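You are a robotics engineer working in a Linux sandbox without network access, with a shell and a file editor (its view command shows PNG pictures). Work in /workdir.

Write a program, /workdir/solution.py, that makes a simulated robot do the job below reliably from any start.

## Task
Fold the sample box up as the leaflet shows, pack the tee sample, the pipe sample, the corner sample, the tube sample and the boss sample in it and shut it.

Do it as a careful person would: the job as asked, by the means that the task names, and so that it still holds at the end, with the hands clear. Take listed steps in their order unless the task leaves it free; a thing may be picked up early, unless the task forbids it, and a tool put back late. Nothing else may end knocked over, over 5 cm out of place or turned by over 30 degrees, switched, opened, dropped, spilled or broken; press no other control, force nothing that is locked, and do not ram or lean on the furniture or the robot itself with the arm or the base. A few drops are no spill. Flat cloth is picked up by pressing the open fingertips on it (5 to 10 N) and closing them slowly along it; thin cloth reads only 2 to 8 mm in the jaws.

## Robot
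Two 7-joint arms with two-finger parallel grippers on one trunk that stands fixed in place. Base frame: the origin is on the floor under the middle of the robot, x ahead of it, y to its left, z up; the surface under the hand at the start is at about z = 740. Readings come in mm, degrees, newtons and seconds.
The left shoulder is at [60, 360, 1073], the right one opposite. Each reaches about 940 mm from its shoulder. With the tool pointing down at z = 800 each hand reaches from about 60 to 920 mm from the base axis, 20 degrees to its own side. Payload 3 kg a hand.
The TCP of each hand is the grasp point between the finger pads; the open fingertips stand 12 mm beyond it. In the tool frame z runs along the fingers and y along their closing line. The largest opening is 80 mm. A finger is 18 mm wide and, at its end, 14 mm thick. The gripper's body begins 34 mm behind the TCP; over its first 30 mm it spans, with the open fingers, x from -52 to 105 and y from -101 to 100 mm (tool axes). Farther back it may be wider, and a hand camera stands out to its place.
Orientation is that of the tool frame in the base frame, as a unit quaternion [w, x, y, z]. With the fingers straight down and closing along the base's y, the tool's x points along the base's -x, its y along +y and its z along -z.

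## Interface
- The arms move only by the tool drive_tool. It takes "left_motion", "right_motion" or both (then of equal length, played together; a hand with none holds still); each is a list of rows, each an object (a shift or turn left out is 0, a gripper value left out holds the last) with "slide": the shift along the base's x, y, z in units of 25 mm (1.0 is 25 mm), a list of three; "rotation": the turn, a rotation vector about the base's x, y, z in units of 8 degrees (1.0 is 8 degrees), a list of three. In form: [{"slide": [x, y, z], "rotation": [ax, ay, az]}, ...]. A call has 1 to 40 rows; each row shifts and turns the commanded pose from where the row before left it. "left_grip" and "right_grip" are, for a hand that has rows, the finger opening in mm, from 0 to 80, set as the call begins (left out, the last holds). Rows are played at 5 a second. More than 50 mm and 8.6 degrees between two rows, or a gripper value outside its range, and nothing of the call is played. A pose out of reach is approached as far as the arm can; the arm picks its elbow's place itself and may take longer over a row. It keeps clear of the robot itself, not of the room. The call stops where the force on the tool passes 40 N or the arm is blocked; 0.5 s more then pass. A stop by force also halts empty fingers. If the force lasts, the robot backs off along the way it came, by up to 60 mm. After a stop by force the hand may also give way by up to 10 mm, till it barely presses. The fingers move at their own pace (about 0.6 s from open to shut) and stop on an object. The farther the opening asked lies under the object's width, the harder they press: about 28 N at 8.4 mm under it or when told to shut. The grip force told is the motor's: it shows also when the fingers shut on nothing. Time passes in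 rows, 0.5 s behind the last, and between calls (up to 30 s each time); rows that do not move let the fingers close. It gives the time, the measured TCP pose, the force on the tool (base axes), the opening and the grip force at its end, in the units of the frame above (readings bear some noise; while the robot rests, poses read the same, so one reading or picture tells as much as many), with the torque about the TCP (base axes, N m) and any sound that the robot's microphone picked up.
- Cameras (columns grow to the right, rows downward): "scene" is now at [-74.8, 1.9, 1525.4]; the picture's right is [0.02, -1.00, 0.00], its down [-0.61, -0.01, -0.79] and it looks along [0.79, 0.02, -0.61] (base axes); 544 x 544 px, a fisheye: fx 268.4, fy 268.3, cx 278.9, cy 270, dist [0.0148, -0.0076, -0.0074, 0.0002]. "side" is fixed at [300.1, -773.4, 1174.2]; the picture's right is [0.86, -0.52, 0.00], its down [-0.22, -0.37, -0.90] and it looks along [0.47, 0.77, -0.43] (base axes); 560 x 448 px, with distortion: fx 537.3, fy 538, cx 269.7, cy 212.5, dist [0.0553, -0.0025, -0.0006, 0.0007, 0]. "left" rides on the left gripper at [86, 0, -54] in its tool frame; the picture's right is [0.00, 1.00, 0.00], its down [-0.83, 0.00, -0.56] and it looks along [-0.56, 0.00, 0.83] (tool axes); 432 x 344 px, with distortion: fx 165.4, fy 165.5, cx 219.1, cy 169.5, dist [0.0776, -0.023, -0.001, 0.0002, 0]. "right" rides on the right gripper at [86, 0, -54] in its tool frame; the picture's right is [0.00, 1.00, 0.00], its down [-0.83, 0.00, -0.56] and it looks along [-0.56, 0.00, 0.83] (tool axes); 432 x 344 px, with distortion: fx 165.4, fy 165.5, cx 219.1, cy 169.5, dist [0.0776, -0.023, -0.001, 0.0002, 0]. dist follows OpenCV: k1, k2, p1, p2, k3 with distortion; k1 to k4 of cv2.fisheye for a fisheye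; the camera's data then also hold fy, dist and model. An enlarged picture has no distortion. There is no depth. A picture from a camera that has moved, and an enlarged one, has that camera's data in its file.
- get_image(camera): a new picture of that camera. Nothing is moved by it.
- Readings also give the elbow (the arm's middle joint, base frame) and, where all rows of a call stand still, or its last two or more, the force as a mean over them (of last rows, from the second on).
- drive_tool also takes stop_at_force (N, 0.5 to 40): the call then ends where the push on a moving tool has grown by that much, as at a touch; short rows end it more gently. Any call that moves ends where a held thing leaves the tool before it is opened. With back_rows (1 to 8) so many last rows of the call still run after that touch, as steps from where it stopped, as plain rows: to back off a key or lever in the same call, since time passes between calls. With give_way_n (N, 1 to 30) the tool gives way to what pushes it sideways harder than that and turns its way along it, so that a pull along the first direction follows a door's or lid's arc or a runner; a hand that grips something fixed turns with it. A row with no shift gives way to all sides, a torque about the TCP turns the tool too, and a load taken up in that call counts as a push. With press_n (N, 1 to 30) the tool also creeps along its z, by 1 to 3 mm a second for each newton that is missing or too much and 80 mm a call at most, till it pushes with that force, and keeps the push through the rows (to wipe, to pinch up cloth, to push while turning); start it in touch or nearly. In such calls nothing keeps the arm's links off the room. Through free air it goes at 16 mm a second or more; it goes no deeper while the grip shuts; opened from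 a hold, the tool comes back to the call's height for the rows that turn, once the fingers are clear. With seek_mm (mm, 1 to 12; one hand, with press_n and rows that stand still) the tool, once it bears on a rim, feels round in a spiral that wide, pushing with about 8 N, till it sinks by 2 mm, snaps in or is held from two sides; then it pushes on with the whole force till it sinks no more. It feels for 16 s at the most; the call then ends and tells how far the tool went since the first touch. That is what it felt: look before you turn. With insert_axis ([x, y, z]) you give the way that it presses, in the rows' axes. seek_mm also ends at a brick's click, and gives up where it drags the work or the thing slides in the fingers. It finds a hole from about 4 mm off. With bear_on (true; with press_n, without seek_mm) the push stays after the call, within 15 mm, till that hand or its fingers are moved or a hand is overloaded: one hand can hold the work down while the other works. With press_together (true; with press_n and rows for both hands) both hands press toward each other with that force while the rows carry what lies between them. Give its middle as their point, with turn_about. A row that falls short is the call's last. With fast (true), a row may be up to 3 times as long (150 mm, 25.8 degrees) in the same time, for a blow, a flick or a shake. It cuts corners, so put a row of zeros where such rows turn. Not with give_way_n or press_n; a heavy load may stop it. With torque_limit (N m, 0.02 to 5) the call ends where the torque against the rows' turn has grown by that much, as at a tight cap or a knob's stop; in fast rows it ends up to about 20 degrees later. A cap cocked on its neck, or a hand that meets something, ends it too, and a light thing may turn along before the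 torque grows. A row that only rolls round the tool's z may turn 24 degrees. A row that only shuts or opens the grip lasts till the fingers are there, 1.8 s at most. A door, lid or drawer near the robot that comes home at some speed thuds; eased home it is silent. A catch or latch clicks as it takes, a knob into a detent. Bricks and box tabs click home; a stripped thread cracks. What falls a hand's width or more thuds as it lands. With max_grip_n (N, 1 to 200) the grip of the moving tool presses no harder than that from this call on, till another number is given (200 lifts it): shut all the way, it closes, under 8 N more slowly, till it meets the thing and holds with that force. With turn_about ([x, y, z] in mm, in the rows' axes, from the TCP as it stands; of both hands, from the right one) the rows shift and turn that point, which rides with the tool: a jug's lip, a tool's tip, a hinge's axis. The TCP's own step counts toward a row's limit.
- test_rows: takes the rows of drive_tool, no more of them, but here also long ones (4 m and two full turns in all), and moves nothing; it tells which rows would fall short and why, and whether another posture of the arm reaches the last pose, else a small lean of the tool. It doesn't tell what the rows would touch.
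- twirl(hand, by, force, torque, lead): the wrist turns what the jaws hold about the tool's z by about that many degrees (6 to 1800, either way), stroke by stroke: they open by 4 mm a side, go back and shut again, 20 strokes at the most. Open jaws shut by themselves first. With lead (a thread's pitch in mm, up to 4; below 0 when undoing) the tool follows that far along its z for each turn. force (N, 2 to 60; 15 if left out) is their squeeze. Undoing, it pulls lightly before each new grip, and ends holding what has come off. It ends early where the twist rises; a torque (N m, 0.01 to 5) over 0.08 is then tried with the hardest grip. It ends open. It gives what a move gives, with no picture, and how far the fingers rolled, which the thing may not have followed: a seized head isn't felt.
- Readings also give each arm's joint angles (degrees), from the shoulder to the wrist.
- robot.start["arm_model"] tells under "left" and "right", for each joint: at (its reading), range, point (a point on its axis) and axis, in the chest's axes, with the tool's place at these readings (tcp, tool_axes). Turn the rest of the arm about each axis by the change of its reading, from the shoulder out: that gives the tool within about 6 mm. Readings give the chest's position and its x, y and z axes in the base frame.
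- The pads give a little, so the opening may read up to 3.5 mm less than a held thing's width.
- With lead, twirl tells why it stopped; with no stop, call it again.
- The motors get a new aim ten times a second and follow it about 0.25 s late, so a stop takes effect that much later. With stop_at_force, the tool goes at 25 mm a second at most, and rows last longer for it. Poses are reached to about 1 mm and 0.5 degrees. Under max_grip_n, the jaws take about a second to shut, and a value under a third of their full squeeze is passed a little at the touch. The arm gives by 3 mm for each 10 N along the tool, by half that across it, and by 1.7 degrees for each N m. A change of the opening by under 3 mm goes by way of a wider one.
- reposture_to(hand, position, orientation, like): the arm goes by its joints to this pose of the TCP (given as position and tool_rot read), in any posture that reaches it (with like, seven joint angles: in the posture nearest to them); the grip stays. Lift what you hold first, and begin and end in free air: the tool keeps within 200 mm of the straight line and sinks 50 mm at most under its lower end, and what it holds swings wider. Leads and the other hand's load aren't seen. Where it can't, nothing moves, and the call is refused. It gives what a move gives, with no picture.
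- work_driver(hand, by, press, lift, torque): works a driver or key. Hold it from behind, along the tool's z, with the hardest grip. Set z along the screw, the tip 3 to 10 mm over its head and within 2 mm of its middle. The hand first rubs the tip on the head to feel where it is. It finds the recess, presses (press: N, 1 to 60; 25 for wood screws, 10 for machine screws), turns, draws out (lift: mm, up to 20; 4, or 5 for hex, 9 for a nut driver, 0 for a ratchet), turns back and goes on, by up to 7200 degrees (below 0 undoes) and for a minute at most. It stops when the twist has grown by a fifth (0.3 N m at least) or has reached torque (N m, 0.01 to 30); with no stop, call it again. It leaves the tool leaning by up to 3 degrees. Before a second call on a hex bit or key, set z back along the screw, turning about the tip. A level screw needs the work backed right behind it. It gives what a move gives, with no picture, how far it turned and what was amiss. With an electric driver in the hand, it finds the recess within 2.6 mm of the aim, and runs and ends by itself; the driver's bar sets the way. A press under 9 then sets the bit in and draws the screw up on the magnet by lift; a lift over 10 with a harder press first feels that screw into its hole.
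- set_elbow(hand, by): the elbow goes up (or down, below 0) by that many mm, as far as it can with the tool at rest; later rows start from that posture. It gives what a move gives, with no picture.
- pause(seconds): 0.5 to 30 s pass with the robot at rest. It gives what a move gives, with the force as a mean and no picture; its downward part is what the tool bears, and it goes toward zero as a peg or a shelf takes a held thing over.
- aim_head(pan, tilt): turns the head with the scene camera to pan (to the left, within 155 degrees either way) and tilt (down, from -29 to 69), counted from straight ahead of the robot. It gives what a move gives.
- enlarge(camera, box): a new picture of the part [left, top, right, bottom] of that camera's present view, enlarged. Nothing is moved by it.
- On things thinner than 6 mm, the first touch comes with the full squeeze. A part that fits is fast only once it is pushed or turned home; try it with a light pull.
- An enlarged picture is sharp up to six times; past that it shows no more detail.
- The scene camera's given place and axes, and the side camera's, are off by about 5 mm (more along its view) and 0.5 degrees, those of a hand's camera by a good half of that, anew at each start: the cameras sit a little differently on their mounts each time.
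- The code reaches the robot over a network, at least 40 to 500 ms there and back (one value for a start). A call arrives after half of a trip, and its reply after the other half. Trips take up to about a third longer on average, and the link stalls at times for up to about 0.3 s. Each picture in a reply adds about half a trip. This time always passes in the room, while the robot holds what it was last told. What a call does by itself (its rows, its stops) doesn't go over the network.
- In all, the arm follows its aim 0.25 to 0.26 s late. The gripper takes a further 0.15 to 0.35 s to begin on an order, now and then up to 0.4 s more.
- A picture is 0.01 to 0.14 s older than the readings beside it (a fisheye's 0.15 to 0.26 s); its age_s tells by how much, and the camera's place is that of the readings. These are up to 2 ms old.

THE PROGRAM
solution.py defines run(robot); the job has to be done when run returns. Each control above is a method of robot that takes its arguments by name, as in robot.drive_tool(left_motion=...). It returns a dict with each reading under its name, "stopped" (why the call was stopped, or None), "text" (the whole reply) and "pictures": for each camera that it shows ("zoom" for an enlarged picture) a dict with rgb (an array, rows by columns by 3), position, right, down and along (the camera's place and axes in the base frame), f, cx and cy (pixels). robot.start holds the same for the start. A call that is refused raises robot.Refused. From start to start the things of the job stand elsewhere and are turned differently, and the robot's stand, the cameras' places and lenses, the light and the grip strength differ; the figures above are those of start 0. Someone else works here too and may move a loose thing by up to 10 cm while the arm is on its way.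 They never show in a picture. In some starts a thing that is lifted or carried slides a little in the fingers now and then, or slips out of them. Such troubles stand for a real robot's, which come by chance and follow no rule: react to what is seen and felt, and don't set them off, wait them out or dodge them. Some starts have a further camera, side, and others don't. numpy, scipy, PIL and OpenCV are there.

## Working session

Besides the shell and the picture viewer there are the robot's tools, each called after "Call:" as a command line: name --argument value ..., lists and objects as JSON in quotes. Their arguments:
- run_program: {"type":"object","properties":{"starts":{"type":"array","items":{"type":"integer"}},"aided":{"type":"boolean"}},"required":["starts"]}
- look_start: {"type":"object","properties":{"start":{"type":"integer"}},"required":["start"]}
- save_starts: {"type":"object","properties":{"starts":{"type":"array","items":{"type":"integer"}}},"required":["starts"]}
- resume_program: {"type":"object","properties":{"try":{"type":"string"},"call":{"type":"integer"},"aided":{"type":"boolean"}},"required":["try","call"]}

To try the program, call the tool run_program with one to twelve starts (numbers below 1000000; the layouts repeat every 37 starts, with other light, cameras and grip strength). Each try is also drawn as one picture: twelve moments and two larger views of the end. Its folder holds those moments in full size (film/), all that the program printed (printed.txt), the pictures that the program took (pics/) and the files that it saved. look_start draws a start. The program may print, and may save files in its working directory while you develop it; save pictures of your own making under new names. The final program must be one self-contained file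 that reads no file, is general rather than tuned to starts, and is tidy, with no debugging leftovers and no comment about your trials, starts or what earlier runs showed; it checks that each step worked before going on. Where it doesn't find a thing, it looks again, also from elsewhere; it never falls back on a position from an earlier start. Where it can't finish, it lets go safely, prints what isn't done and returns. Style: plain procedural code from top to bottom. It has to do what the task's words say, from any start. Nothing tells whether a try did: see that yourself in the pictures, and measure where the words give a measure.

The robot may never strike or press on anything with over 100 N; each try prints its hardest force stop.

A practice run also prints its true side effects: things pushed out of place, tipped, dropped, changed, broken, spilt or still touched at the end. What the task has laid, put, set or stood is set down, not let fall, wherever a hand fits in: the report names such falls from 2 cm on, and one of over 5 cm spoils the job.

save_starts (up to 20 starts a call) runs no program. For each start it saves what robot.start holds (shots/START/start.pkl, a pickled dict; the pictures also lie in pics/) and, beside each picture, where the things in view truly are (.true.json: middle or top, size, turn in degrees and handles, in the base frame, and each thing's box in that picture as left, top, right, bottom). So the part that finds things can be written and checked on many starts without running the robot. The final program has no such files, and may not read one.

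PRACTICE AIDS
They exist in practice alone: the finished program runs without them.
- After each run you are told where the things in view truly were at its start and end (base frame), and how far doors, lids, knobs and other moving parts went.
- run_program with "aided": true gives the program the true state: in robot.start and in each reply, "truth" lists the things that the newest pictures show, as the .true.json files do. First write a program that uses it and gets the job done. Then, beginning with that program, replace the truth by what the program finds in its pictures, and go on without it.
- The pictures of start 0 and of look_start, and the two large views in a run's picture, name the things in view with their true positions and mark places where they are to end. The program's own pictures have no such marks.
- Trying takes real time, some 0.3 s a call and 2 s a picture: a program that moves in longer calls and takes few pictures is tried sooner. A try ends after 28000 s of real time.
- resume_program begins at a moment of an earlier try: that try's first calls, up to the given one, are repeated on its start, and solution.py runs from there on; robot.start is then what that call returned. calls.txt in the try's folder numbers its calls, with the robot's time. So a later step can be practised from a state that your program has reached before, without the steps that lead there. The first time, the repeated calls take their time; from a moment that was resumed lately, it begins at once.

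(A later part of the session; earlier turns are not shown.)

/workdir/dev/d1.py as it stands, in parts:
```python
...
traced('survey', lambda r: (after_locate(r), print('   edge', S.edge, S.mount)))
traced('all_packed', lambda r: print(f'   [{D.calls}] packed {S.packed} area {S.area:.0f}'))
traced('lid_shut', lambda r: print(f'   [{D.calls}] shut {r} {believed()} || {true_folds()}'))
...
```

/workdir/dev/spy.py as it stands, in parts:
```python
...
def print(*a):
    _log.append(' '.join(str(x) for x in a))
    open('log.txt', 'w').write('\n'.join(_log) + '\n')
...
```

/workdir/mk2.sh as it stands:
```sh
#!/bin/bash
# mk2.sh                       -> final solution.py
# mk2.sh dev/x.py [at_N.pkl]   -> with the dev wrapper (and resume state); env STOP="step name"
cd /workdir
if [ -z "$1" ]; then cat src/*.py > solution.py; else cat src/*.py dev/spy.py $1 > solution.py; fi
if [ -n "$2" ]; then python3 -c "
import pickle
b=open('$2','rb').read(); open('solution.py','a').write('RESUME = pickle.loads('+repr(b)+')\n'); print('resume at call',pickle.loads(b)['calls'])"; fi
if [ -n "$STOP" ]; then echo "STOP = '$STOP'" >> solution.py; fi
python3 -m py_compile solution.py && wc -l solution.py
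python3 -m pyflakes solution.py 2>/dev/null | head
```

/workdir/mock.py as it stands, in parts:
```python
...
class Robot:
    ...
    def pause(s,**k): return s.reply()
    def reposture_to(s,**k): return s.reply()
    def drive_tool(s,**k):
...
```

Call:
run_program --starts '[17,3,27,26]' --aided true

```text
start 17: the program ran to its end; ended at 826 s after 367 calls; force stops 0; side effects: none; picture: runs/047_start17/film.png
truly, at the start (base frame, mm): sample box middle [707.0, -117.0, 741.0], turned 172.0 degrees; tee sample middle [773.0, 227.0, 755.0], turned 0.0 degrees; sample box inside top [707.0, -118.0, 743.0], turned 172.0 degrees; pipe sample middle [550.0, 197.0, 755.0], turned 164.0 degrees; corner sample middle [566.0, 82.0, 755.0], turned 87.0 degrees; tube sample middle [635.0, 238.0, 755.0], turned 126.0 degrees; boss sample middle [895.0, 109.0, 754.0], turned -42.0 degrees; sample box lid middle [677.0, -324.0, 741.0], turned to 0.0 degrees (shut 90.0, open 0.0); sample box right lid wing middle [571.0, -312.0, 741.0], turned to 0.0 degrees (shut 90.0, open 0.0); sample box back wall middle [692.0, -223.0, 741.0], turned to -0.0 degrees (shut 90.0, open 0.0); sample box right back ear middle [576.0, -206.0, 741.0], turned to 0.0 degrees (shut 90.0, open 0.0); sample box lid flap middle [663.0, -420.0, 741.0], turned to 0.0 degrees (shut 90.0, open 0.0); sample box left lid wing middle [782.0, -342.0, 741.0], turned to 0.0 degrees (shut 90.0, open 0.0); sample box right side middle [591.0, -100.0, 741.0], turned to 0.0 degrees (shut 90.0, open 0.0); sample box left back ear middle [808.0, -239.0, 741.0], turned to 0.0 degrees (shut 90.0, open 0.0); sample box left side middle [823.0, -133.0, 741.0], turned to 0.0 degrees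 (shut 90.0, open 0.0)
truly, at the end (base frame, mm): sample box middle [585.0, -108.0, 742.0], turned -178.0 degrees; tee sample middle [548.0, 282.0, 755.0], turned 90.0 degrees; sample box inside top [585.0, -110.0, 743.0], turned -178.0 degrees; pipe sample middle [606.0, 360.0, 755.0], turned 153.0 degrees; corner sample middle [628.0, 274.0, 755.0], turned 90.0 degrees; tube sample middle [730.0, 275.0, 755.0], turned 90.0 degrees; boss sample middle [798.0, 334.0, 754.0], turned -27.0 degrees; sample box inner wall middle [580.0, 3.0, 813.0], turned to 3.1 degrees (shut 90.0, open 0.0); sample box left back ear middle [654.0, -184.0, 770.0], turned to 89.9 degrees (shut 90.0, open 0.0); sample box left side middle [679.0, -104.0, 767.0], turned to 83.8 degrees (shut 90.0, open 0.0); sample box right back ear middle [521.0, -189.0, 771.0], turned to 90.0 degrees (shut 90.0, open 0.0); sample box left front ear middle [647.0, -27.0, 770.0], turned to 90.5 degrees (shut 90.0, open 0.0); sample box right side middle [490.0, -112.0, 767.0], turned to 81.6 degrees (shut 90.0, open 0.0); sample box wall top middle [580.0, 5.0, 785.0], turned to 39.8 degrees (shut 90.0, open 0.0); sample box right front ear middle [515.0, -33.0, 771.0], turned to 90.8 degrees (shut 90.0, open 0.0); sample box front wall middle [581.0, -11.0, 762.0], turned to 51.8 degrees (shut 90.0, open 0.0)
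truly, parts that move: sample box lid turns from 90 (shut) to 0 (open) degrees: 0 at the start, -0.1 to 1.1 on the way, 0 at the end; sample box right lid wing turns from 90 (shut) to 0 (open) degrees: 0 at the start, 0 to 0.2 on the way, 0.2 at the end; sample box back wall turns from 90 (shut) to 0 (open) degrees: -0 at the start, -1.2 to 9.1 on the way, -0 at the end; sample box right back ear turns from 90 (shut) to 0 (open) degrees: 0 at the start, -11.8 to 154.7 on the way, 90 at the end; sample box lid flap turns from 90 (shut) to 0 (open) degrees: 0 at the start, 0 to 0 on the way, 0 at the end; sample box left lid wing turns from 90 (shut) to 0 (open) degrees: 0 at the start, 0 to 0.3 on the way, 0.2 at the end; sample box right side turns from 90 (shut) to 0 (open) degrees: 0 at the start, 0 to 140.3 on the way, 81.6 at the end; sample box left back ear turns from 90 (shut) to 0 (open) degrees: 0 at the start, -21.5 to 154.5 on the way, 89.9 at the end

start 3: the program ran to its end; ended at 833 s after 310 calls; force stops 0; side effects: none; picture: runs/047_start3/film.png
truly, at the start (base frame, mm): sample box middle [625.0, -304.0, 741.0], turned -179.0 degrees; tee sample middle [511.0, 68.0, 755.0], turned -11.0 degrees; sample box inside top [625.0, -306.0, 743.0], turned -179.0 degrees; pipe sample middle [721.0, 168.0, 755.0], turned -43.0 degrees; corner sample middle [592.0, 18.0, 755.0], turned -5.0 degrees; tube sample middle [435.0, 1.0, 755.0], turned -98.0 degrees; boss sample middle [642.0, 137.0, 754.0], turned -4.0 degrees; sample box right side middle [508.0, -306.0, 741.0], turned to 0.0 degrees (shut 90.0, open 0.0); sample box right front ear middle [507.0, -199.0, 741.0], turned to -0.0 degrees (shut 90.0, open 0.0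); sample box front wall middle [624.0, -197.0, 741.0], turned to -0.0 degrees (shut 90.0, open 0.0); sample box wall top middle [623.0, -168.0, 741.0], turned to -0.0 degrees (shut 90.0, open 0.0); sample box inner wall middle [623.0, -140.0, 741.0], turned to -0.0 degrees (shut 90.0, open 0.0); sample box right back ear middle [510.0, -413.0, 741.0], turned to 0.0 degrees (shut 90.0, open 0.0); sample box back wall middle [627.0, -412.0, 741.0], turned to -0.0 degrees (shut 90.0, open 0.0); sample box left side middle [743.0, -302.0, 741.0], turned to 0.0 degrees (shut 90.0, open 0.0); sample box left front ear middle [741.0, -195.0, 741.0], turned to -0.0 degrees (shut 90.0, open 0.0)
truly, at the end (base frame, mm): sample box middle [509.0, -108.0, 742.0], turned 177.0 degrees; tee sample middle [483.0, 276.0, 755.0], turned 90.0 degrees; sample box inside top [509.0, -109.0, 743.0], turned 177.0 degrees; pipe sample middle [721.0, 168.0, 755.0], turned -43.0 degrees; corner sample middle [722.0, 29.0, 755.0], turned 90.0 degrees; tube sample middle [720.0, 241.0, 755.0], turned -90.0 degrees; boss sample middle [552.0, 274.0, 754.0], turned 1.0 degrees; sample box inner wall middle [516.0, 4.0, 813.0], turned to 1.3 degrees (shut 90.0, open 0.0); sample box right back ear middle [438.0, -181.0, 770.0], turned to 90.6 degrees (shut 90.0, open 0.0); sample box left back ear middle [570.0, -190.0, 770.0], turned to 90.3 degrees (shut 90.0, open 0.0); sample box right side middle [414.0, -102.0, 767.0], turned to 82.7 degrees (shut 90.0, open 0.0); sample box left side middle [603.0, -113.0, 767.0], turned to 84.0 degrees (shut 90.0, open 0.0); sample box right front ear middle [448.0, -26.0, 771.0], turned to 90.9 degrees (shut 90.0, open 0.0); sample box wall top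 middle [516.0, 5.0, 785.0], turned to 40.4 degrees (shut 90.0, open 0.0); sample box left front ear middle [579.0, -34.0, 770.0], turned to 90.7 degrees (shut 90.0, open 0.0); sample box front wall middle [515.0, -10.0, 762.0], turned to 51.3 degrees (shut 90.0, open 0.0)
truly, parts that move: sample box right side turns from 90 (shut) to 0 (open) degrees: 0 at the start, 0 to 141.7 on the way, 82.7 at the end; sample box right front ear turns from 90 (shut) to 0 (open) degrees: -0 at the start, -14.7 to 154.6 on the way, 90.9 at the end; sample box front wall turns from 90 (shut) to 0 (open) degrees: -0 at the start, -1.9 to 91.2 on the way, 51.3 at the end; sample box wall top turns from 90 (shut) to 0 (open) degrees: -0 at the start, -0.1 to 71.2 on the way, 40.4 at the end; sample box inner wall turns from 90 (shut) to 0 (open) degrees: -0 at the start, -0 to 13 on the way, 1.3 at the end; sample box right back ear turns from 90 (shut) to 0 (open) degrees: 0 at the start, -14.7 to 155.1 on the way, 90.6 at the end; sample box back wall turns from 90 (shut) to 0 (open) degrees: -0 at the start, -0.2 to 9.4 on the way, -0 at the end; sample box left side turns from 90 (shut) to 0 (open) degrees: 0 at the start, 0 to 143.9 on the way, 84 at the end

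start 27: the program ran to its end; ended at 1366 s after 604 calls; force stops 0; side effects: none; picture: runs/047_start27/film.png
truly, at the start (base frame, mm): sample box middle [655.0, -172.0, 741.0], turned -2.0 degrees; tee sample middle [825.0, 211.0, 755.0], turned -133.0 degrees; sample box inside top [655.0, -170.0, 743.0], turned -2.0 degrees; pipe sample middle [540.0, 134.0, 755.0], turned 10.0 degrees; corner sample middle [893.0, 155.0, 755.0], turned -179.0 degrees; tube sample middle [566.0, 206.0, 755.0], turned -105.0 degrees; boss sample middle [671.0, 202.0, 754.0], turned 173.0 degrees; sample box left side middle [538.0, -167.0, 741.0], turned to 0.0 degrees (shut 90.0, open 0.0); sample box left back ear middle [542.0, -61.0, 741.0], turned to 0.0 degrees (shut 90.0, open 0.0); sample box back wall middle [659.0, -64.0, 741.0], turned to -0.0 degrees (shut 90.0, open 0.0); sample box left front ear middle [534.0, -275.0, 741.0], turned to -0.0 degrees (shut 90.0, open 0.0); sample box front wall middle [651.0, -279.0, 741.0], turned to -0.0 degrees (shut 90.0, open 0.0); sample box left lid wing middle [556.0, 45.0, 741.0], turned to 0.0 degrees (shut 90.0, open 0.0); sample box wall top middle [650.0, -308.0, 741.0], turned to -0.0 degrees (shut 90.0, open 0.0); sample box lid middle [662.0, 38.0, 741.0], turned to 0.0 degrees (shut 90.0, open 0.0); sample box inner wall middle [649.0, -336.0, 741.0], turned to -0.0 degrees (shut 90.0, open 0.0)
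truly, at the end (base frame, mm): sample box middle [604.0, 18.0, 741.0], turned -179.0 degrees; tee sample middle [551.0, 42.0, 758.0], turned 92.0 degrees; sample box inside top [604.0, 17.0, 743.0], turned -179.0 degrees; pipe sample middle [633.0, -9.0, 758.0], turned 110.0 degrees; corner sample middle [638.0, 51.0, 758.0], turned -89.0 degrees; tube sample middle [572.0, -20.0, 758.0], turned -89.0 degrees; boss sample middle [598.0, 44.0, 757.0], turned -180.0 degrees
truly, parts that move: sample box left side turns from 90 (shut) to 0 (open) degrees: 0 at the start, 0 to 140.9 on the way, 89.8 at the end; sample box left back ear turns from 90 (shut) to 0 (open) degrees: 0 at the start, -13.1 to 154.7 on the way, 89.8 at the end; sample box back wall turns from 90 (shut) to 0 (open) degrees: -0 at the start, -1.1 to 25.1 on the way, 20.7 at the end; sample box left front ear turns from 90 (shut) to 0 (open) degrees: -0 at the start, -13.1 to 154.2 on the way, 89.6 at the end; sample box front wall turns from 90 (shut) to 0 (open) degrees: -0 at the start, -0.2 to 91.2 on the way, 89.6 at the end; sample box left lid wing turns from 90 (shut) to 0 (open) degrees: 0 at the start, 0 to 167.3 on the way, 90.3 at the end; sample box wall top turns from 90 (shut) to 0 (open) degrees: -0 at the start, -0.1 to 87.8 on the way, 76.1 at the end; sample box lid turns from 90 (shut) to 0 (open) degrees: 0 at the start, -44 to 5.4 on the way, -31.9 at the end

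start 26: the program ran to its end; ended at 294 s after 160 calls; force stops 0; side effects: none; picture: runs/047_start26/film.png
truly, at the start (base frame, mm): sample box middle [644.0, -242.0, 741.0], turned -159.0 degrees; tee sample middle [399.0, 79.0, 755.0], turned 74.0 degrees; sample box inside top [645.0, -244.0, 743.0], turned -159.0 degrees; pipe sample middle [522.0, 0.0, 755.0], turned 111.0 degrees; corner sample middle [558.0, 133.0, 755.0], turned -50.0 degrees; tube sample middle [406.0, -49.0, 755.0], turned -28.0 degrees; boss sample middle [653.0, -4.0, 754.0], turned 111.0 degrees; sample box right side middle [535.0, -284.0, 741.0], turned to 0.0 degrees (shut 90.0, open 0.0); sample box right back ear middle [573.0, -384.0, 741.0], turned to 0.0 degrees (shut 90.0, open 0.0); sample box back wall middle [682.0, -342.0, 741.0], turned to -0.0 degrees (shut 90.0, open 0.0); sample box right front ear middle [496.0, -184.0, 741.0], turned to -0.0 degrees (shut 90.0, open 0.0); sample box front wall middle [606.0, -142.0, 741.0], turned to -0.0 degrees (shut 90.0, open 0.0); sample box wall top middle [595.0, -115.0, 741.0], turned to -0.0 degrees (shut 90.0, open 0.0); sample box right lid wing middle [620.0, -479.0, 741.0], turned to 0.0 degrees (shut 90.0, open 0.0); sample box inner wall middle [585.0, -89.0, 741.0], turned to -0.0 degrees (shut 90.0, open 0.0); sample box left side middle [754.0, -200.0, 741.0], turned to 0.0 degrees (shut 90.0, open 0.0)
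truly, at the end (base frame, mm): sample box middle [644.0, -242.0, 741.0], turned -159.0 degrees; tee sample middle [399.0, 79.0, 755.0], turned 74.0 degrees; sample box inside top [645.0, -244.0, 743.0], turned -159.0 degrees; pipe sample middle [667.0, 124.0, 755.0], turned 171.0 degrees; corner sample middle [666.0, 205.0, 755.0], turned -90.0 degrees; tube sample middle [766.0, 145.0, 755.0], turned 90.0 degrees; boss sample middle [706.0, 54.0, 754.0], turned -180.0 degrees; sample box right back ear middle [573.0, -384.0, 741.0], turned to 0.0 degrees (shut 90.0, open 0.0); sample box right lid wing middle [620.0, -479.0, 741.0], turned to 0.0 degrees (shut 90.0, open 0.0); sample box right side middle [535.0, -284.0, 741.0], turned to 0.0 degrees (shut 90.0, open 0.0)
truly, parts that move: sample box right side turns from 90 (shut) to 0 (open) degrees: 0 at the start, 0 to 0 on the way, 0 at the end; sample box right back ear turns from 90 (shut) to 0 (open) degrees: 0 at the start, 0 to 0 on the way, 0 at the end; sample box back wall turns from 90 (shut) to 0 (open) degrees: -0 at the start, -0 to -0 on the way, -0 at the end; sample box right front ear turns from 90 (shut) to 0 (open) degrees: -0 at the start, -0 to -0 on the way, -0 at the end; sample box front wall turns from 90 (shut) to 0 (open) degrees: -0 at the start, -0 to -0 on the way, -0 at the end; sample box wall top turns from 90 (shut) to 0 (open) degrees: -0 at the start, -0 to -0 on the way, -0 at the end; sample box right lid wing turns from 90 (shut) to 0 (open) degrees: 0 at the start, 0 to 0 on the way, 0 at the end; sample box inner wall turns from 90 (shut) to 0 (open) degrees: -0 at the start, -0 to -0 on the way, -0 at the end
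```

```bash
cd /workdir
cat > brief.sh <<'EOF'
#!/bin/bash
# brief.sh RUN [start] : compact logs (steps with retries, troubles, odd events)
for d in /workdir/runs/$1_start${2:-*}; do echo "=== $(basename $d)"; python3 - $d/log.txt <<'PY'
import sys,re
L=open(sys.argv[1]).read().split('\n'); out=[]
for l in L:
    if l.startswith('##'): out.append('\n'+re.sub(r'## (\w+) (the )?(.*) call (\d+) t=(\d+)',r'\3@\4:',l))
    elif ' box [' in l:
        m=re.search(r'err \[(.*)\] (\S+) ?(.*)',l)
        if not m: out.append(' '+l.split('err')[1].strip()); continue
        e=[abs(float(x)) for x in m[1].split()]
        s=(f' E[{m[1]}]' if max(e[:2])>3 or e[2]>1.3 else '')+(f' s{m[2]}' if 0<float(m[2])<.7 else '')+(' '+m[3] if m[3] else '')
        if s and (not out or out[-1]!=s+';'): out.append(s+';')
    elif 'scan' in l or 'edge' in l[:8] or '!!' in l: pass
    elif 'inspect' in l:
        w=l.split()
        if len(w)>4 and w[3]=='is' and (w[2]!=w[4] or w[-1]!='0'): out.append(' '+l.strip())
    elif '] packed' in l: out.append(' A'+l.split()[-1])
    elif 'reposture_to' in l: out.append(' ut')
    elif l.strip(): out.append(' <'+re.sub(r'out of reach, approached as far as the arm can: row \d+ |\(1 is at the shoulder\)','',l.strip())[:170]+'>')
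print(''.join(out).replace('\n',' | '))
PY
done
EOF
chmod +x brief.sh; ./brief.sh 047
```

```text
=== 047_start17
 | blank@1: | room@13: <[27] stopped in row 9 (left hand): the held thing left the tool; the commanded pose is now the measured one> <making room: stopped in row 9 (left hand): the held thing left the tool; the commanded pose is now the measured one> ut ut | first side up@123: ns=0/0 fs=0/0; ns=80/81 fs=0/0; | second side up@151: ns=81/81 fs=0/0; ut s0.68 ns=81/81 fs=83/83; | back ears in@186: s0.67 nbe=0/-1 fbe=0/-8; nbe=90/91 fbe=90/90; | front ears in@215: nfe=0/-1 ffe=0/-8; nfe=90/91 ffe=90/90; | front wall@243: <[259] left hand (row 17: the arm would meet the other arm; short by 3.0 mm and 1.0 degrees)> <[260] left hand (row 1: the arm would meet the other arm; short by 4.0 mm and 0.0 degrees)> <locking the front wall: the left hand fell short> ut s0.64 f=0/52 r=0/34; s0.59 f=0/51 r=0/34; <[291] left hand (row 17: the arm would meet the other arm; short by 3.0 mm and 1.0 degrees)> <[292] left hand (row 1: the arm would meet the other arm; short by 4.0 mm and 0.0 degrees)> <locking the front wall: the left hand fell short> <[294] left hand (row 1: the arm would meet the other arm; short by 5.0 mm and 0.0 degrees)> s0.64 f=0/52 r=0/37; s0.58 f=0/52 r=0/37; <[323] left hand (row 1: the arm would meet the other arm; short by 4.0 mm and 0.0 degrees)> <locking the front wall: the left hand fell short> <[325] left hand (row 1: the arm would meet the other arm; short by 9.0 mm and 0.0 degrees)> s0.62 f=0/52 r=0/40; s0.57 f=0/52 r=0/40; <[353] left hand (row 17: the arm would meet the other arm; short by 3.0 mm and 1.0 degrees)> <[354] left hand (row 1: the arm would meet the other arm; short by 4.0 mm and 0.0 degrees)> <locking the front wall: the left hand fell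 short> s0.64 f=0/52 r=0/40; <Not done: locking the front wall, and the steps after it.> <t=826>
=== 047_start26
 | blank@1: | room@13: ut ut <[43] stopped in row 3 (left hand): the held thing left the tool; the commanded pose is now the measured one> <making room: stopped in row 3 (left hand): the held thing left the tool; the commanded pose is now the measured one> ut <[50] drive_tool left [ -38.  -69.  103.  141.  104.   53. -204.]> ut ut <[84] left hand (row 6: joint 2, 4 at its end ; short by 19.0 mm and 4.0 degrees) | drive_tool left [ -57.  -99.   72.  174.   81.  101. -182.]> <making room: the left hand fell short> ut <[92] left hand (row 6: joint 2, 4 at its end ; short by 26.0 mm and 5.0 degrees) | drive_tool left [ -59.  -99.   72.  174.   81.  101. -182.]> <making room: the left hand fell short> ut <[100] left hand (row 6: joint 2, 4 at its end ; short by 19.0 mm and 4.0 degrees) | drive_tool left [ -58.  -99.   72.  174.   82.  101. -184.]> <making room: the left hand fell short> ut <[108] left hand (row 6: joint 2, 4 at its end ; short by 18.0 mm and 4.0 degrees) | drive_tool left [ -58.  -98.   72.  174.   81.  101. -183.]> <making room: the left hand fell short> ut <[116] left hand (row 6: joint 2, 4 at its end ; short by 19.0 mm and 4.0 degrees) | drive_tool left [ -58.  -98.   71.  174.   81.  101. -184.]> <making room: the left hand fell short> ut <[123] left hand (row 6: joint 2, 4 at its end ; short by 27.0 mm and 6.0 degrees) | drive_tool left [ -59.  -99.   71.  174.   80.  101. -182.]> <making room: the left hand fell short> ut <[130] left hand (row 6: joint 2, 4 at its end ; short by 10.0 mm and 2.0 degrees) | drive_tool left [ -57.  -99.   72.  174.   82.  101. -184.]> <making room: the left hand fell short> ut <[137] left hand (row 6: joint 2,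 4 at its end ; short by 29.0 mm and 6.0 degrees) | drive_tool left [ -59.  -99.   72.  174.   81.  101. -183.]> <making room: the left hand fell short> ut <[144] left hand (row 6: joint 2, 4 at its end ; short by 20.0 mm and 4.0 degrees) | drive_tool left [ -58.  -99.   72.  174.   81.  101. -183.]> <making room: the left hand fell short> ut <[151] left hand (row 6: joint 2, 4 at its end ; short by 19.0 mm and 4.0 degrees) | drive_tool left [ -58.  -99.   72.  174.   82.  101. -183.]> <making room: the left hand fell short> ut <Not done: making room, and the steps after it.> <t=294>
=== 047_start27
 | blank@1: ut | room@14: ut ut ut | first side up@93: ns=0/0 fs=0/0; ut ns=0/0 fs=81/82; | second side up@123: ns=0/0 fs=81/82; ns=81/82 fs=82/81; | back ears in@161: nbe=0/-1 fbe=0/-1; nbe=90/91 fbe=90/90; | front ears in@190: nfe=0/-1 ffe=0/-0; nfe=90/91 ffe=90/90; | front wall@218: <[237] heard: click, click> | samples@246: A0 ut A1485 <[296] stopped in row 5 (left hand): the held thing left the tool; the commanded pose is now the measured one> <packing the samples: stopped in row 5 (left hand): the held thing left the tool; the commanded pose is now the measured one> A1497 ut A3358 ut A5131 A6857 ut A6805 A8048 | flap@422: f=0/0; f=54/55; | far wing@447: fw=0/0; fw=99/98; | near wing@473: nw=0/0; nw=90/91; | lid@492: <[492] shut False ns=88 fs=90 nbe=90 fbe=90 nfe=90 ffe=90 f=90 r=79 i=100 f=54 fw=99 nw=90 || fw=90 iw=100 lbe=90 lfe=90 ls=90 rbe=90 rfe=90 rs=89 wt=79> ut <[519] shut False ns=88 fs=90 nbe=90 fbe=90 nfe=90 ffe=90 f=90 r=79 i=100 f=54 fw=99 nw=90 b=2 ||> <[543] drive_tool left [-150.   69.  121.  158.  -54.   82.  -80.]> ut <[546] shut False ns=88 fs=90 nbe=90 fbe=90 nfe=90 ffe=90 f=90 r=79 i=100 f=54 fw=99 nw=90 b=3 l=1 ||> <[570] drive_tool left [-152.   66.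  122.  158.  -52.   79.  -81.]> ut ut <[574] shut False ns=88 fs=90 nbe=90 fbe=90 nfe=90 ffe=90 f=90 r=79 i=100 f=54 fw=99 nw=90 b=2 ||> <[598] drive_tool left [-152.   67.  122.  158.  -52.   80.  -82.]> ut <[601] shut False ns=88 fs=90 nbe=90 fbe=90 nfe=90 ffe=90 f=90 r=79 i=100 f=54 fw=99 nw=90 b=4 l=1 ||> <Not done: shutting the lid, and the steps after it.> <t=1365>
=== 047_start3
 | blank@1: ut | room@14: ut ut ut <[69] drive_tool left [ 162.  -29. -123.  142.  -91.   19.  -76.]> ut | first side up@85: ns=0/0 fs=0/0; ns=82/82 fs=0/0; | second side up@123: ns=82/82 fs=0/0; s0.68 ns=81/82 fs=84/83; | back ears in@157: s0.67 nbe=0/-1 fbe=0/-8; nbe=90/91 fbe=90/91; | front ears in@185: nfe=0/-1 ffe=0/-8; nfe=90/91 ffe=90/91; | front wall@213: <[229] left hand (row 17: the arm would meet the other arm; short by 4.0 mm and 1.0 degrees)> <[230] left hand (row 1: the arm would meet the other arm; short by 5.0 mm and 0.0 degrees)> <locking the front wall: the left hand fell short> ut s0.63 f=0/52 r=0/34; <[252] left hand (row 17: the arm would meet the other arm; short by 3.0 mm and 1.0 degrees)> <[253] left hand (row 1: the arm would meet the other arm; short by 5.0 mm and 0.0 degrees)> <locking the front wall: the left hand fell short> s0.63 f=0/52 r=0/38; <[274] left hand (row 17: the arm would meet the other arm; short by 3.0 mm and 1.0 degrees)> <[275] left hand (row 1: the arm would meet the other arm; short by 4.0 mm and 0.0 degrees)> <locking the front wall: the left hand fell short> s0.64 f=0/50 r=0/40; <[297] left hand (row 1: the arm would meet the other arm; short by 4.0 mm and 0.0 degrees)> <locking the front wall: the left hand fell short> s0.64 f=0/51 r=0/40; <Not done: locking the front wall, and the steps after it.> <t=832>
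```

```bash
cd /workdir && ls && wc -l src/*.py
```

```text
__pycache__
brief.sh
dev
last.sh
layouts.pkl
mk.sh
mk2.sh
mock.py
old
pics
runs
sheet.py
shots
solution.py
src
start0
t1.py
t10.py
t11.py
t12.py
t2.py
t3.py
t4.py
t5.py
t7.py
t8.py
t9.py
  101 src/10_model.py
  166 src/20_vision.py
   55 src/30_samples.py
  167 src/40_motion.py
   76 src/50_look.py
  332 src/60_fold.py
  148 src/70_pack.py
   74 src/90_main.py
 1119 total
```

```bash
cd /workdir && cat src/10_model.py src/20_vision.py
```

```text
"""Fold the sample box up, pack the five samples in it and shut it.

Box frame: origin on the bench under the middle of the box's base, y toward the front wall, z up.
The box is worked with its y along the robot's y, so that its -x side is the near one.
A hand pose is [x, y, z of the fingertips, heading of the tool's x, lean toward x, lean toward y].
"""
from types import SimpleNamespace

import cv2
import numpy as np
from scipy.ndimage import binary_fill_holes, gaussian_filter1d, map_coordinates
from scipy.spatial.transform import Rotation

BENCH = 740.0
CARD = 3.0
SHOULDER = {'left': np.array([60.0, 360.0]), 'right': np.array([60.0, -360.0])}
REACH = 765.0  # from the left shoulder, with the fingers straight down
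FOLD_Y, PACK_Y = -110.0, 20.0  # where the box stands while it is folded, and while it is packed and shut
SIDE_UP, WING_UP = 76, 85  # degrees at which these must come to rest
# kind: (opening for it, least and most that the jaws then read, the fingers' place in the box, the room they need)
SAMPLES = {
    'tube': (52, 25, 34, (-32, -30), (32, 24)),
    'pipe': (62, 36, 45, (30, -30), (38, 22)),
    'boss': (40, 13, 21, (-5, 30), (21, 21)),
    'tee': (30, 2, 8, (-52, 30), (20, 23)),
    'corner': (30, 2, 8, (50, 30), (17, 23)),
}
S = SimpleNamespace()  # what is known of the robot and the scene


class Trouble(Exception):
    """A step did not go as planned."""


def sin(a):
    return np.sin(np.radians(a))


def cos(a):
    return np.cos(np.radians(a))


def turn(v, a):
    return np.array([cos(a) * v[0] - sin(a) * v[1], sin(a) * v[0] + cos(a) * v[1]])


def wrap(a, middle=0.0, period=360.0):
    return middle + (a - middle + period / 2) % period - period / 2


# ---------------------------------------------------------------- the blank

def both_halves(half):
    return half + [(-x, y) for x, y in half[::-1]]


# name: (the panel it hangs on, a point of its crease, the way it points when flat, its outline)
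PANELS = {
    'base': (None, (0, 0), (0, 1), both_halves([(91.5, 81.5), (91.5, -81.5)])),
    'front': ('base', (0, 81.5), (0, 1), both_halves([(93, 81.5), (93, 132.6)])),
    'rim': ('front', (0, 132.6), (0, 1), both_halves([(89, 132.6), (89, 139.3)])),
    'inner': ('rim', (0, 139.3), (0, 1), both_halves([(89, 139.3), (86, 188.5), (67, 188.5), (66, 191.5),
                                                      (35, 191.5), (34, 188.5)])),
    'back': ('base', (0, -81.5), (0, -1), both_halves([(91.5, -81.5), (91.5, -132.6)])),
    'lid': ('back', (0, -132.6), (0, -1), both_halves([(86.8, -132.6), (86.8, -285.6)])),
    'flap': ('lid', (0, -285.6), (0, -1), both_halves([(82, -285.6), (70, -328.5)])),
}
for sign, name in ((-1, 'near'), (1, 'far')):
    for part, parent, crease, way, outline in (
            ('side', 'base', (91.5, 0), (1, 0), [(91.5, -78.2), (143, -78.2), (143, 78.2), (91.5, 78.2)]),
            ('front ear', name + ' side', (0, 78.2), (0, 1),
             [(94.5, 78.2), (141, 78.2), (141, 117), (131, 138.5), (94.5, 138.5)]),
            ('back ear', name + ' side', (0, -78.2), (0, -1),
             [(94.5, -78.2), (141, -78.2), (141, -117), (131, -137), (94.5, -137)]),
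            ('wing', 'lid', (86.8, 0), (1, 0), [(86.8, -139), (95, -140.5), (104, -146), (113, -156), (130, -186),
                                                (130, -263), (86.8, -278)])):
        PANELS[f'{name} {part}'] = (parent, (sign * crease[0], crease[1]), (sign * way[0], way[1]),
                                    [(sign * x, y) for x, y in outline])


def edge_points(outline):
    corners = np.array(outline, float)
    runs = [np.linspace(a, b, int(np.linalg.norm(b - a) / 4) + 1, endpoint=False)
            for a, b in zip(corners, np.roll(corners, -1, axis=0))]
    ring = np.concatenate(runs)
    return np.array([np.column_stack([ring, np.full(len(ring), z)]) for z in (0, CARD)])


RINGS = {name: edge_points(panel[3]) for name, panel in PANELS.items()}


def shape(pose, folds):
    """For each panel, points round both of its faces, in the base frame."""
    frames = {None: (Rotation.from_euler('z', pose[2], degrees=True).as_matrix(), np.array([*pose[:2], BENCH]))}
    for name, (parent, crease, way, _) in PANELS.items():
        axes, origin = frames[parent]
        pivot = np.array([*crease, CARD / 2])
        fold = Rotation.from_rotvec(np.array([way[1], -way[0], 0]) * folds.get(name, 0), degrees=True).as_matrix()
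        frames[name] = axes @ fold, origin + axes @ (pivot - fold @ pivot)
    return [RINGS[name] @ frames[name][0].T + frames[name][1] for name in PANELS]


# ---------------------------------------------------------------- seeing the box

def project(pic, points):
    """Where base-frame points lie in a picture."""
    d = np.asarray(points, float) - pic['position']
    x, y, z = d @ pic['right'], d @ pic['down'], d @ pic['along']
    k = pic.get('dist', np.zeros(5))
    if pic.get('model') == 'fisheye':
        r = np.maximum(np.hypot(x, y), 1e-9)
        t = np.arctan2(r, z)
        gain = t * np.polyval([*k[3::-1], 1], t * t) / r
        u, v = x * gain, y * gain
    else:
        x, y = x / np.maximum(z, 5), y / np.maximum(z, 5)
        r2 = np.minimum(x * x + y * y, 3)
        gain = np.polyval([k[4], k[1], k[0], 1], r2)
        u = x * gain + 2 * k[2] * x * y + k[3] * (r2 + 2 * x * x)
        v = y * gain + 2 * k[3] * x * y + k[2] * (r2 + 2 * y * y)
    return np.stack([pic['f'] * u + pic['cx'], pic.get('fy', pic['f']) * v + pic['cy']], axis=-1)


def remounted(pic, error):
    """The picture with its camera shifted (mm) and turned (degrees) in the camera's own axes."""
    axes = np.column_stack([pic['right'], pic['down'], pic['along']])
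    turned = axes @ Rotation.from_rotvec(error[3:], degrees=True).as_matrix()
    return dict(pic, position=pic['position'] + axes @ error[:3],
                right=turned[:, 0], down=turned[:, 1], along=turned[:, 2])


def sample_at(image, uv):
    return map_coordinates(image, [uv[..., 1], uv[..., 0]], order=1, cval=0)


def with_colours(pic):
    """Adds 'warm' (red less blue), and 'card', 'bench' and 'other' as 0 or 1, to a picture."""
    r, g, b = cv2.GaussianBlur(pic['rgb'].astype(np.float32), (0, 0), 0.7).transpose(2, 0, 1)
    total = r + g + b + 10
    warmth, green = (r - b) / total, (g - r) / total
    bench = (green > 0.06) & ((b - g) / total < 0.09)
    brown = (warmth > 0.11) & (total > 120)
    limit = 0.11
    if bench.any() and brown.any():
        limit = 0.75 * np.median(warmth[brown]) + 0.25 * np.median(warmth[bench])
    card, bench = (warmth > limit).astype(np.float32), bench.astype(np.float32)
    return dict(pic, warm=r - b, card=card, bench=bench, other=(1 - card) * (1 - bench))


def fill(size, rings):
    """The outline of plates, each given as the picture points round its two faces."""
    mask = np.zeros(size, np.uint8)
    for ring in rings:
        cv2.fillConvexPoly(mask, cv2.convexHull(np.round(ring.reshape(-1, 2) * 8).astype(np.int32)), 1, shift=3)
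    return mask.astype(np.float32)


def silhouette(pic, pose, folds):
    return fill(pic['card'].shape, [project(pic, ring) for ring in shape(pose, folds)])


def find_edges(pic, pose, folds, span):
    """For the model's points on its silhouette: their numbers, normals and where the card ends near them."""
    rings = [project(pic, ring) for ring in shape(pose, folds)]
    mask = fill(pic['card'].shape, rings)
    uv = np.concatenate([ring.reshape(-1, 2) for ring in rings])
    along = np.concatenate([(np.roll(ring, -1, 1) - np.roll(ring, 1, 1)).reshape(-1, 2) for ring in rings])
    normal = along[:, ::-1] * [1, -1] / np.maximum(np.linalg.norm(along, axis=1), 1e-6)[:, None]
    normal *= np.sign(sample_at(mask, uv - 3 * normal) - sample_at(mask, uv + 3 * normal))[:, None]
    in_view = np.all((uv > 6) & (uv < np.array(mask.shape[::-1]) - 7), axis=1)
    outer = (sample_at(mask, uv + 1.6 * normal) < 0.3) & (sample_at(mask, uv + 4 * normal) < 0.1)
    which = np.flatnonzero(in_view & outer & (sample_at(mask, uv - 2.5 * normal) > 0.9))
    uv, normal = uv[which], normal[which]
    steps = np.arange(-span - 2, span + 2.1, 0.25)
    line = uv[:, None] + steps[:, None] * normal[:, None]
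    drop = -gaussian_filter1d(sample_at(pic['warm'], line), 2, order=1, axis=1)[:, 8:-8]
    card = sample_at(pic['card'], line)
    drop *= (card[:, :-16] > 0.5) & (card[:, 16:] < 0.5)
    best = steps[8:-8][drop.argmax(axis=1)]
    seen = drop.max(axis=1) > 1.5
    return which[seen], normal[seen], (uv + best[:, None] * normal)[seen], len(which)


def fit(pics, pose, folds, loose=(), calibrate=False):
    """Fits the box's pose, the loose folds and, if asked, the camera's mount to the card's edges.

    Gives the pose, the folds, the mount's error and the share of the silhouette that agrees.
    """
    def unpack(p):
        return p[:3], {**folds, **dict(zip(loose, p[9:]))}, p[3:9]

    def offsets(p, edges):
        pose, folds, error = unpack(p)
        points = np.concatenate([ring.reshape(-1, 3) for ring in shape(pose, folds)])
        return np.concatenate([((project(remounted(pic, error), points[which]) - at) * normal).sum(axis=1)
                               for pic, (which, normal, at, _) in zip(pics, edges)])

    start = np.array([*pose, *np.zeros(6), *[folds.get(name, 0) for name in loose]], float)
    doubt = np.array([30, 30, 10, *[3 * calibrate + 1e-4] * 3, *[0.3 * calibrate + 1e-4] * 3, *[3] * len(loose)])
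    p = start.copy()
    for span in (14, 10, 7, 4, 3, 2, 2):
        pose, now, error = unpack(p)
        edges = [find_edges(remounted(pic, error), pose, now, span) for pic in pics]
        miss = offsets(p, edges)
        slope = np.column_stack([(offsets(p + step, edges) - miss) / 0.01 for step in np.eye(len(p)) * 0.01])
        change = np.zeros(len(p))
        for _ in range(5):
            weight = 0.5 / (1 + ((miss + slope @ change) / (span / 3)) ** 2) ** 2
            change = -np.linalg.solve(slope.T * weight @ slope + np.diag(doubt ** -2),
                                      slope.T @ (weight * miss) + (p - start) / doubt ** 2)
        p += change
    return *unpack(p), np.sum(np.abs(offsets(p, edges)) < 1.2) / max(1, sum(edge[3] for edge in edges))


def mismatch(pics, pose, folds, doubt=0.5):
    """The share of the silhouette by which model and pictures differ; what may hide the card counts by doubt."""
    around = in_base(pose, [(x, y, 0) for x in np.linspace(-180, 180, 9) for y in np.linspace(-350, 220, 9)])
    wrong, area = 0, 1
    for pic in pics:
        mask = silhouette(pic, pose, folds)
        near = fill(mask.shape, [project(pic, around)])
        wrong += (mask * (pic['bench'] + doubt * pic['other']) + (1 - mask) * near * pic['card']).sum()
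        area += mask.sum()
    return wrong / area


def in_base(pose, points):
    x, y, z = np.array(points, float).T
    return np.column_stack([turn((x, y), pose[2]).T + pose[:2], z + BENCH])


def from_above(pic, image, xs, ys, height=0.0):
    """An image as seen on a level grid; rows run along x."""
    x, y = np.meshgrid(xs, ys, indexing='ij')
    uv = project(pic, np.stack([x, y, np.full_like(x, BENCH + height)], axis=-1)).astype(np.float32)
    return cv2.remap(image, uv[..., 0], uv[..., 1], cv2.INTER_LINEAR)


def search_box(pic, folds, guess, yaws):
    """The pose at which the box's silhouette best covers card in a picture of the whole bench."""
    xs, ys = np.arange(0, 1300, 4.0), np.arange(-900, 700, 4.0)
    evidence = from_above(pic, pic['card'] - pic['bench'], xs, ys)
    best = (-np.inf, None)
    for yaw in yaws:
        rings = []
        for ring in shape([*guess, yaw], folds):
            ray = ring - pic['position']
            shadow = pic['position'] + ray * (BENCH - pic['position'][2]) / ray[..., 2:]
            rings.append((shadow[..., 1::-1] - guess[::-1]) / 4 + 90)
        mask = fill((181, 181), rings)
        score = cv2.matchTemplate(evidence, 2 * mask - cv2.dilate(mask, np.ones((11, 11))), cv2.TM_CCORR)
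        i, j = np.unravel_index(score.argmax(), score.shape)
        if score[i, j] / mask.sum() > best[0]:
            best = score[i, j] / mask.sum(), np.array([xs[i + 90], ys[j + 90], wrap(yaw)])
    if best[0] < 0.5:
        raise Trouble('the box is not to be seen')
    return best[1]


def bench_edge(pic, xs, ys):
    """The x at which the bench begins, between the given y."""
    bench, card = (from_above(pic, pic[key], xs, ys) > 0.5 for key in ('bench', 'card'))
    begins = (np.cumsum(2 * bench - 1, axis=0) + 1e-3 * np.arange(len(xs))[:, None]).argmin(axis=0)
    plain = (begins > 2) & (begins < len(xs) - 8)
    plain &= ~np.array([card[max(0, k - 6):k + 3, j].any() for j, k in enumerate(begins)])
    return xs[begins[plain]] + (xs[1] - xs[0]) / 2
```

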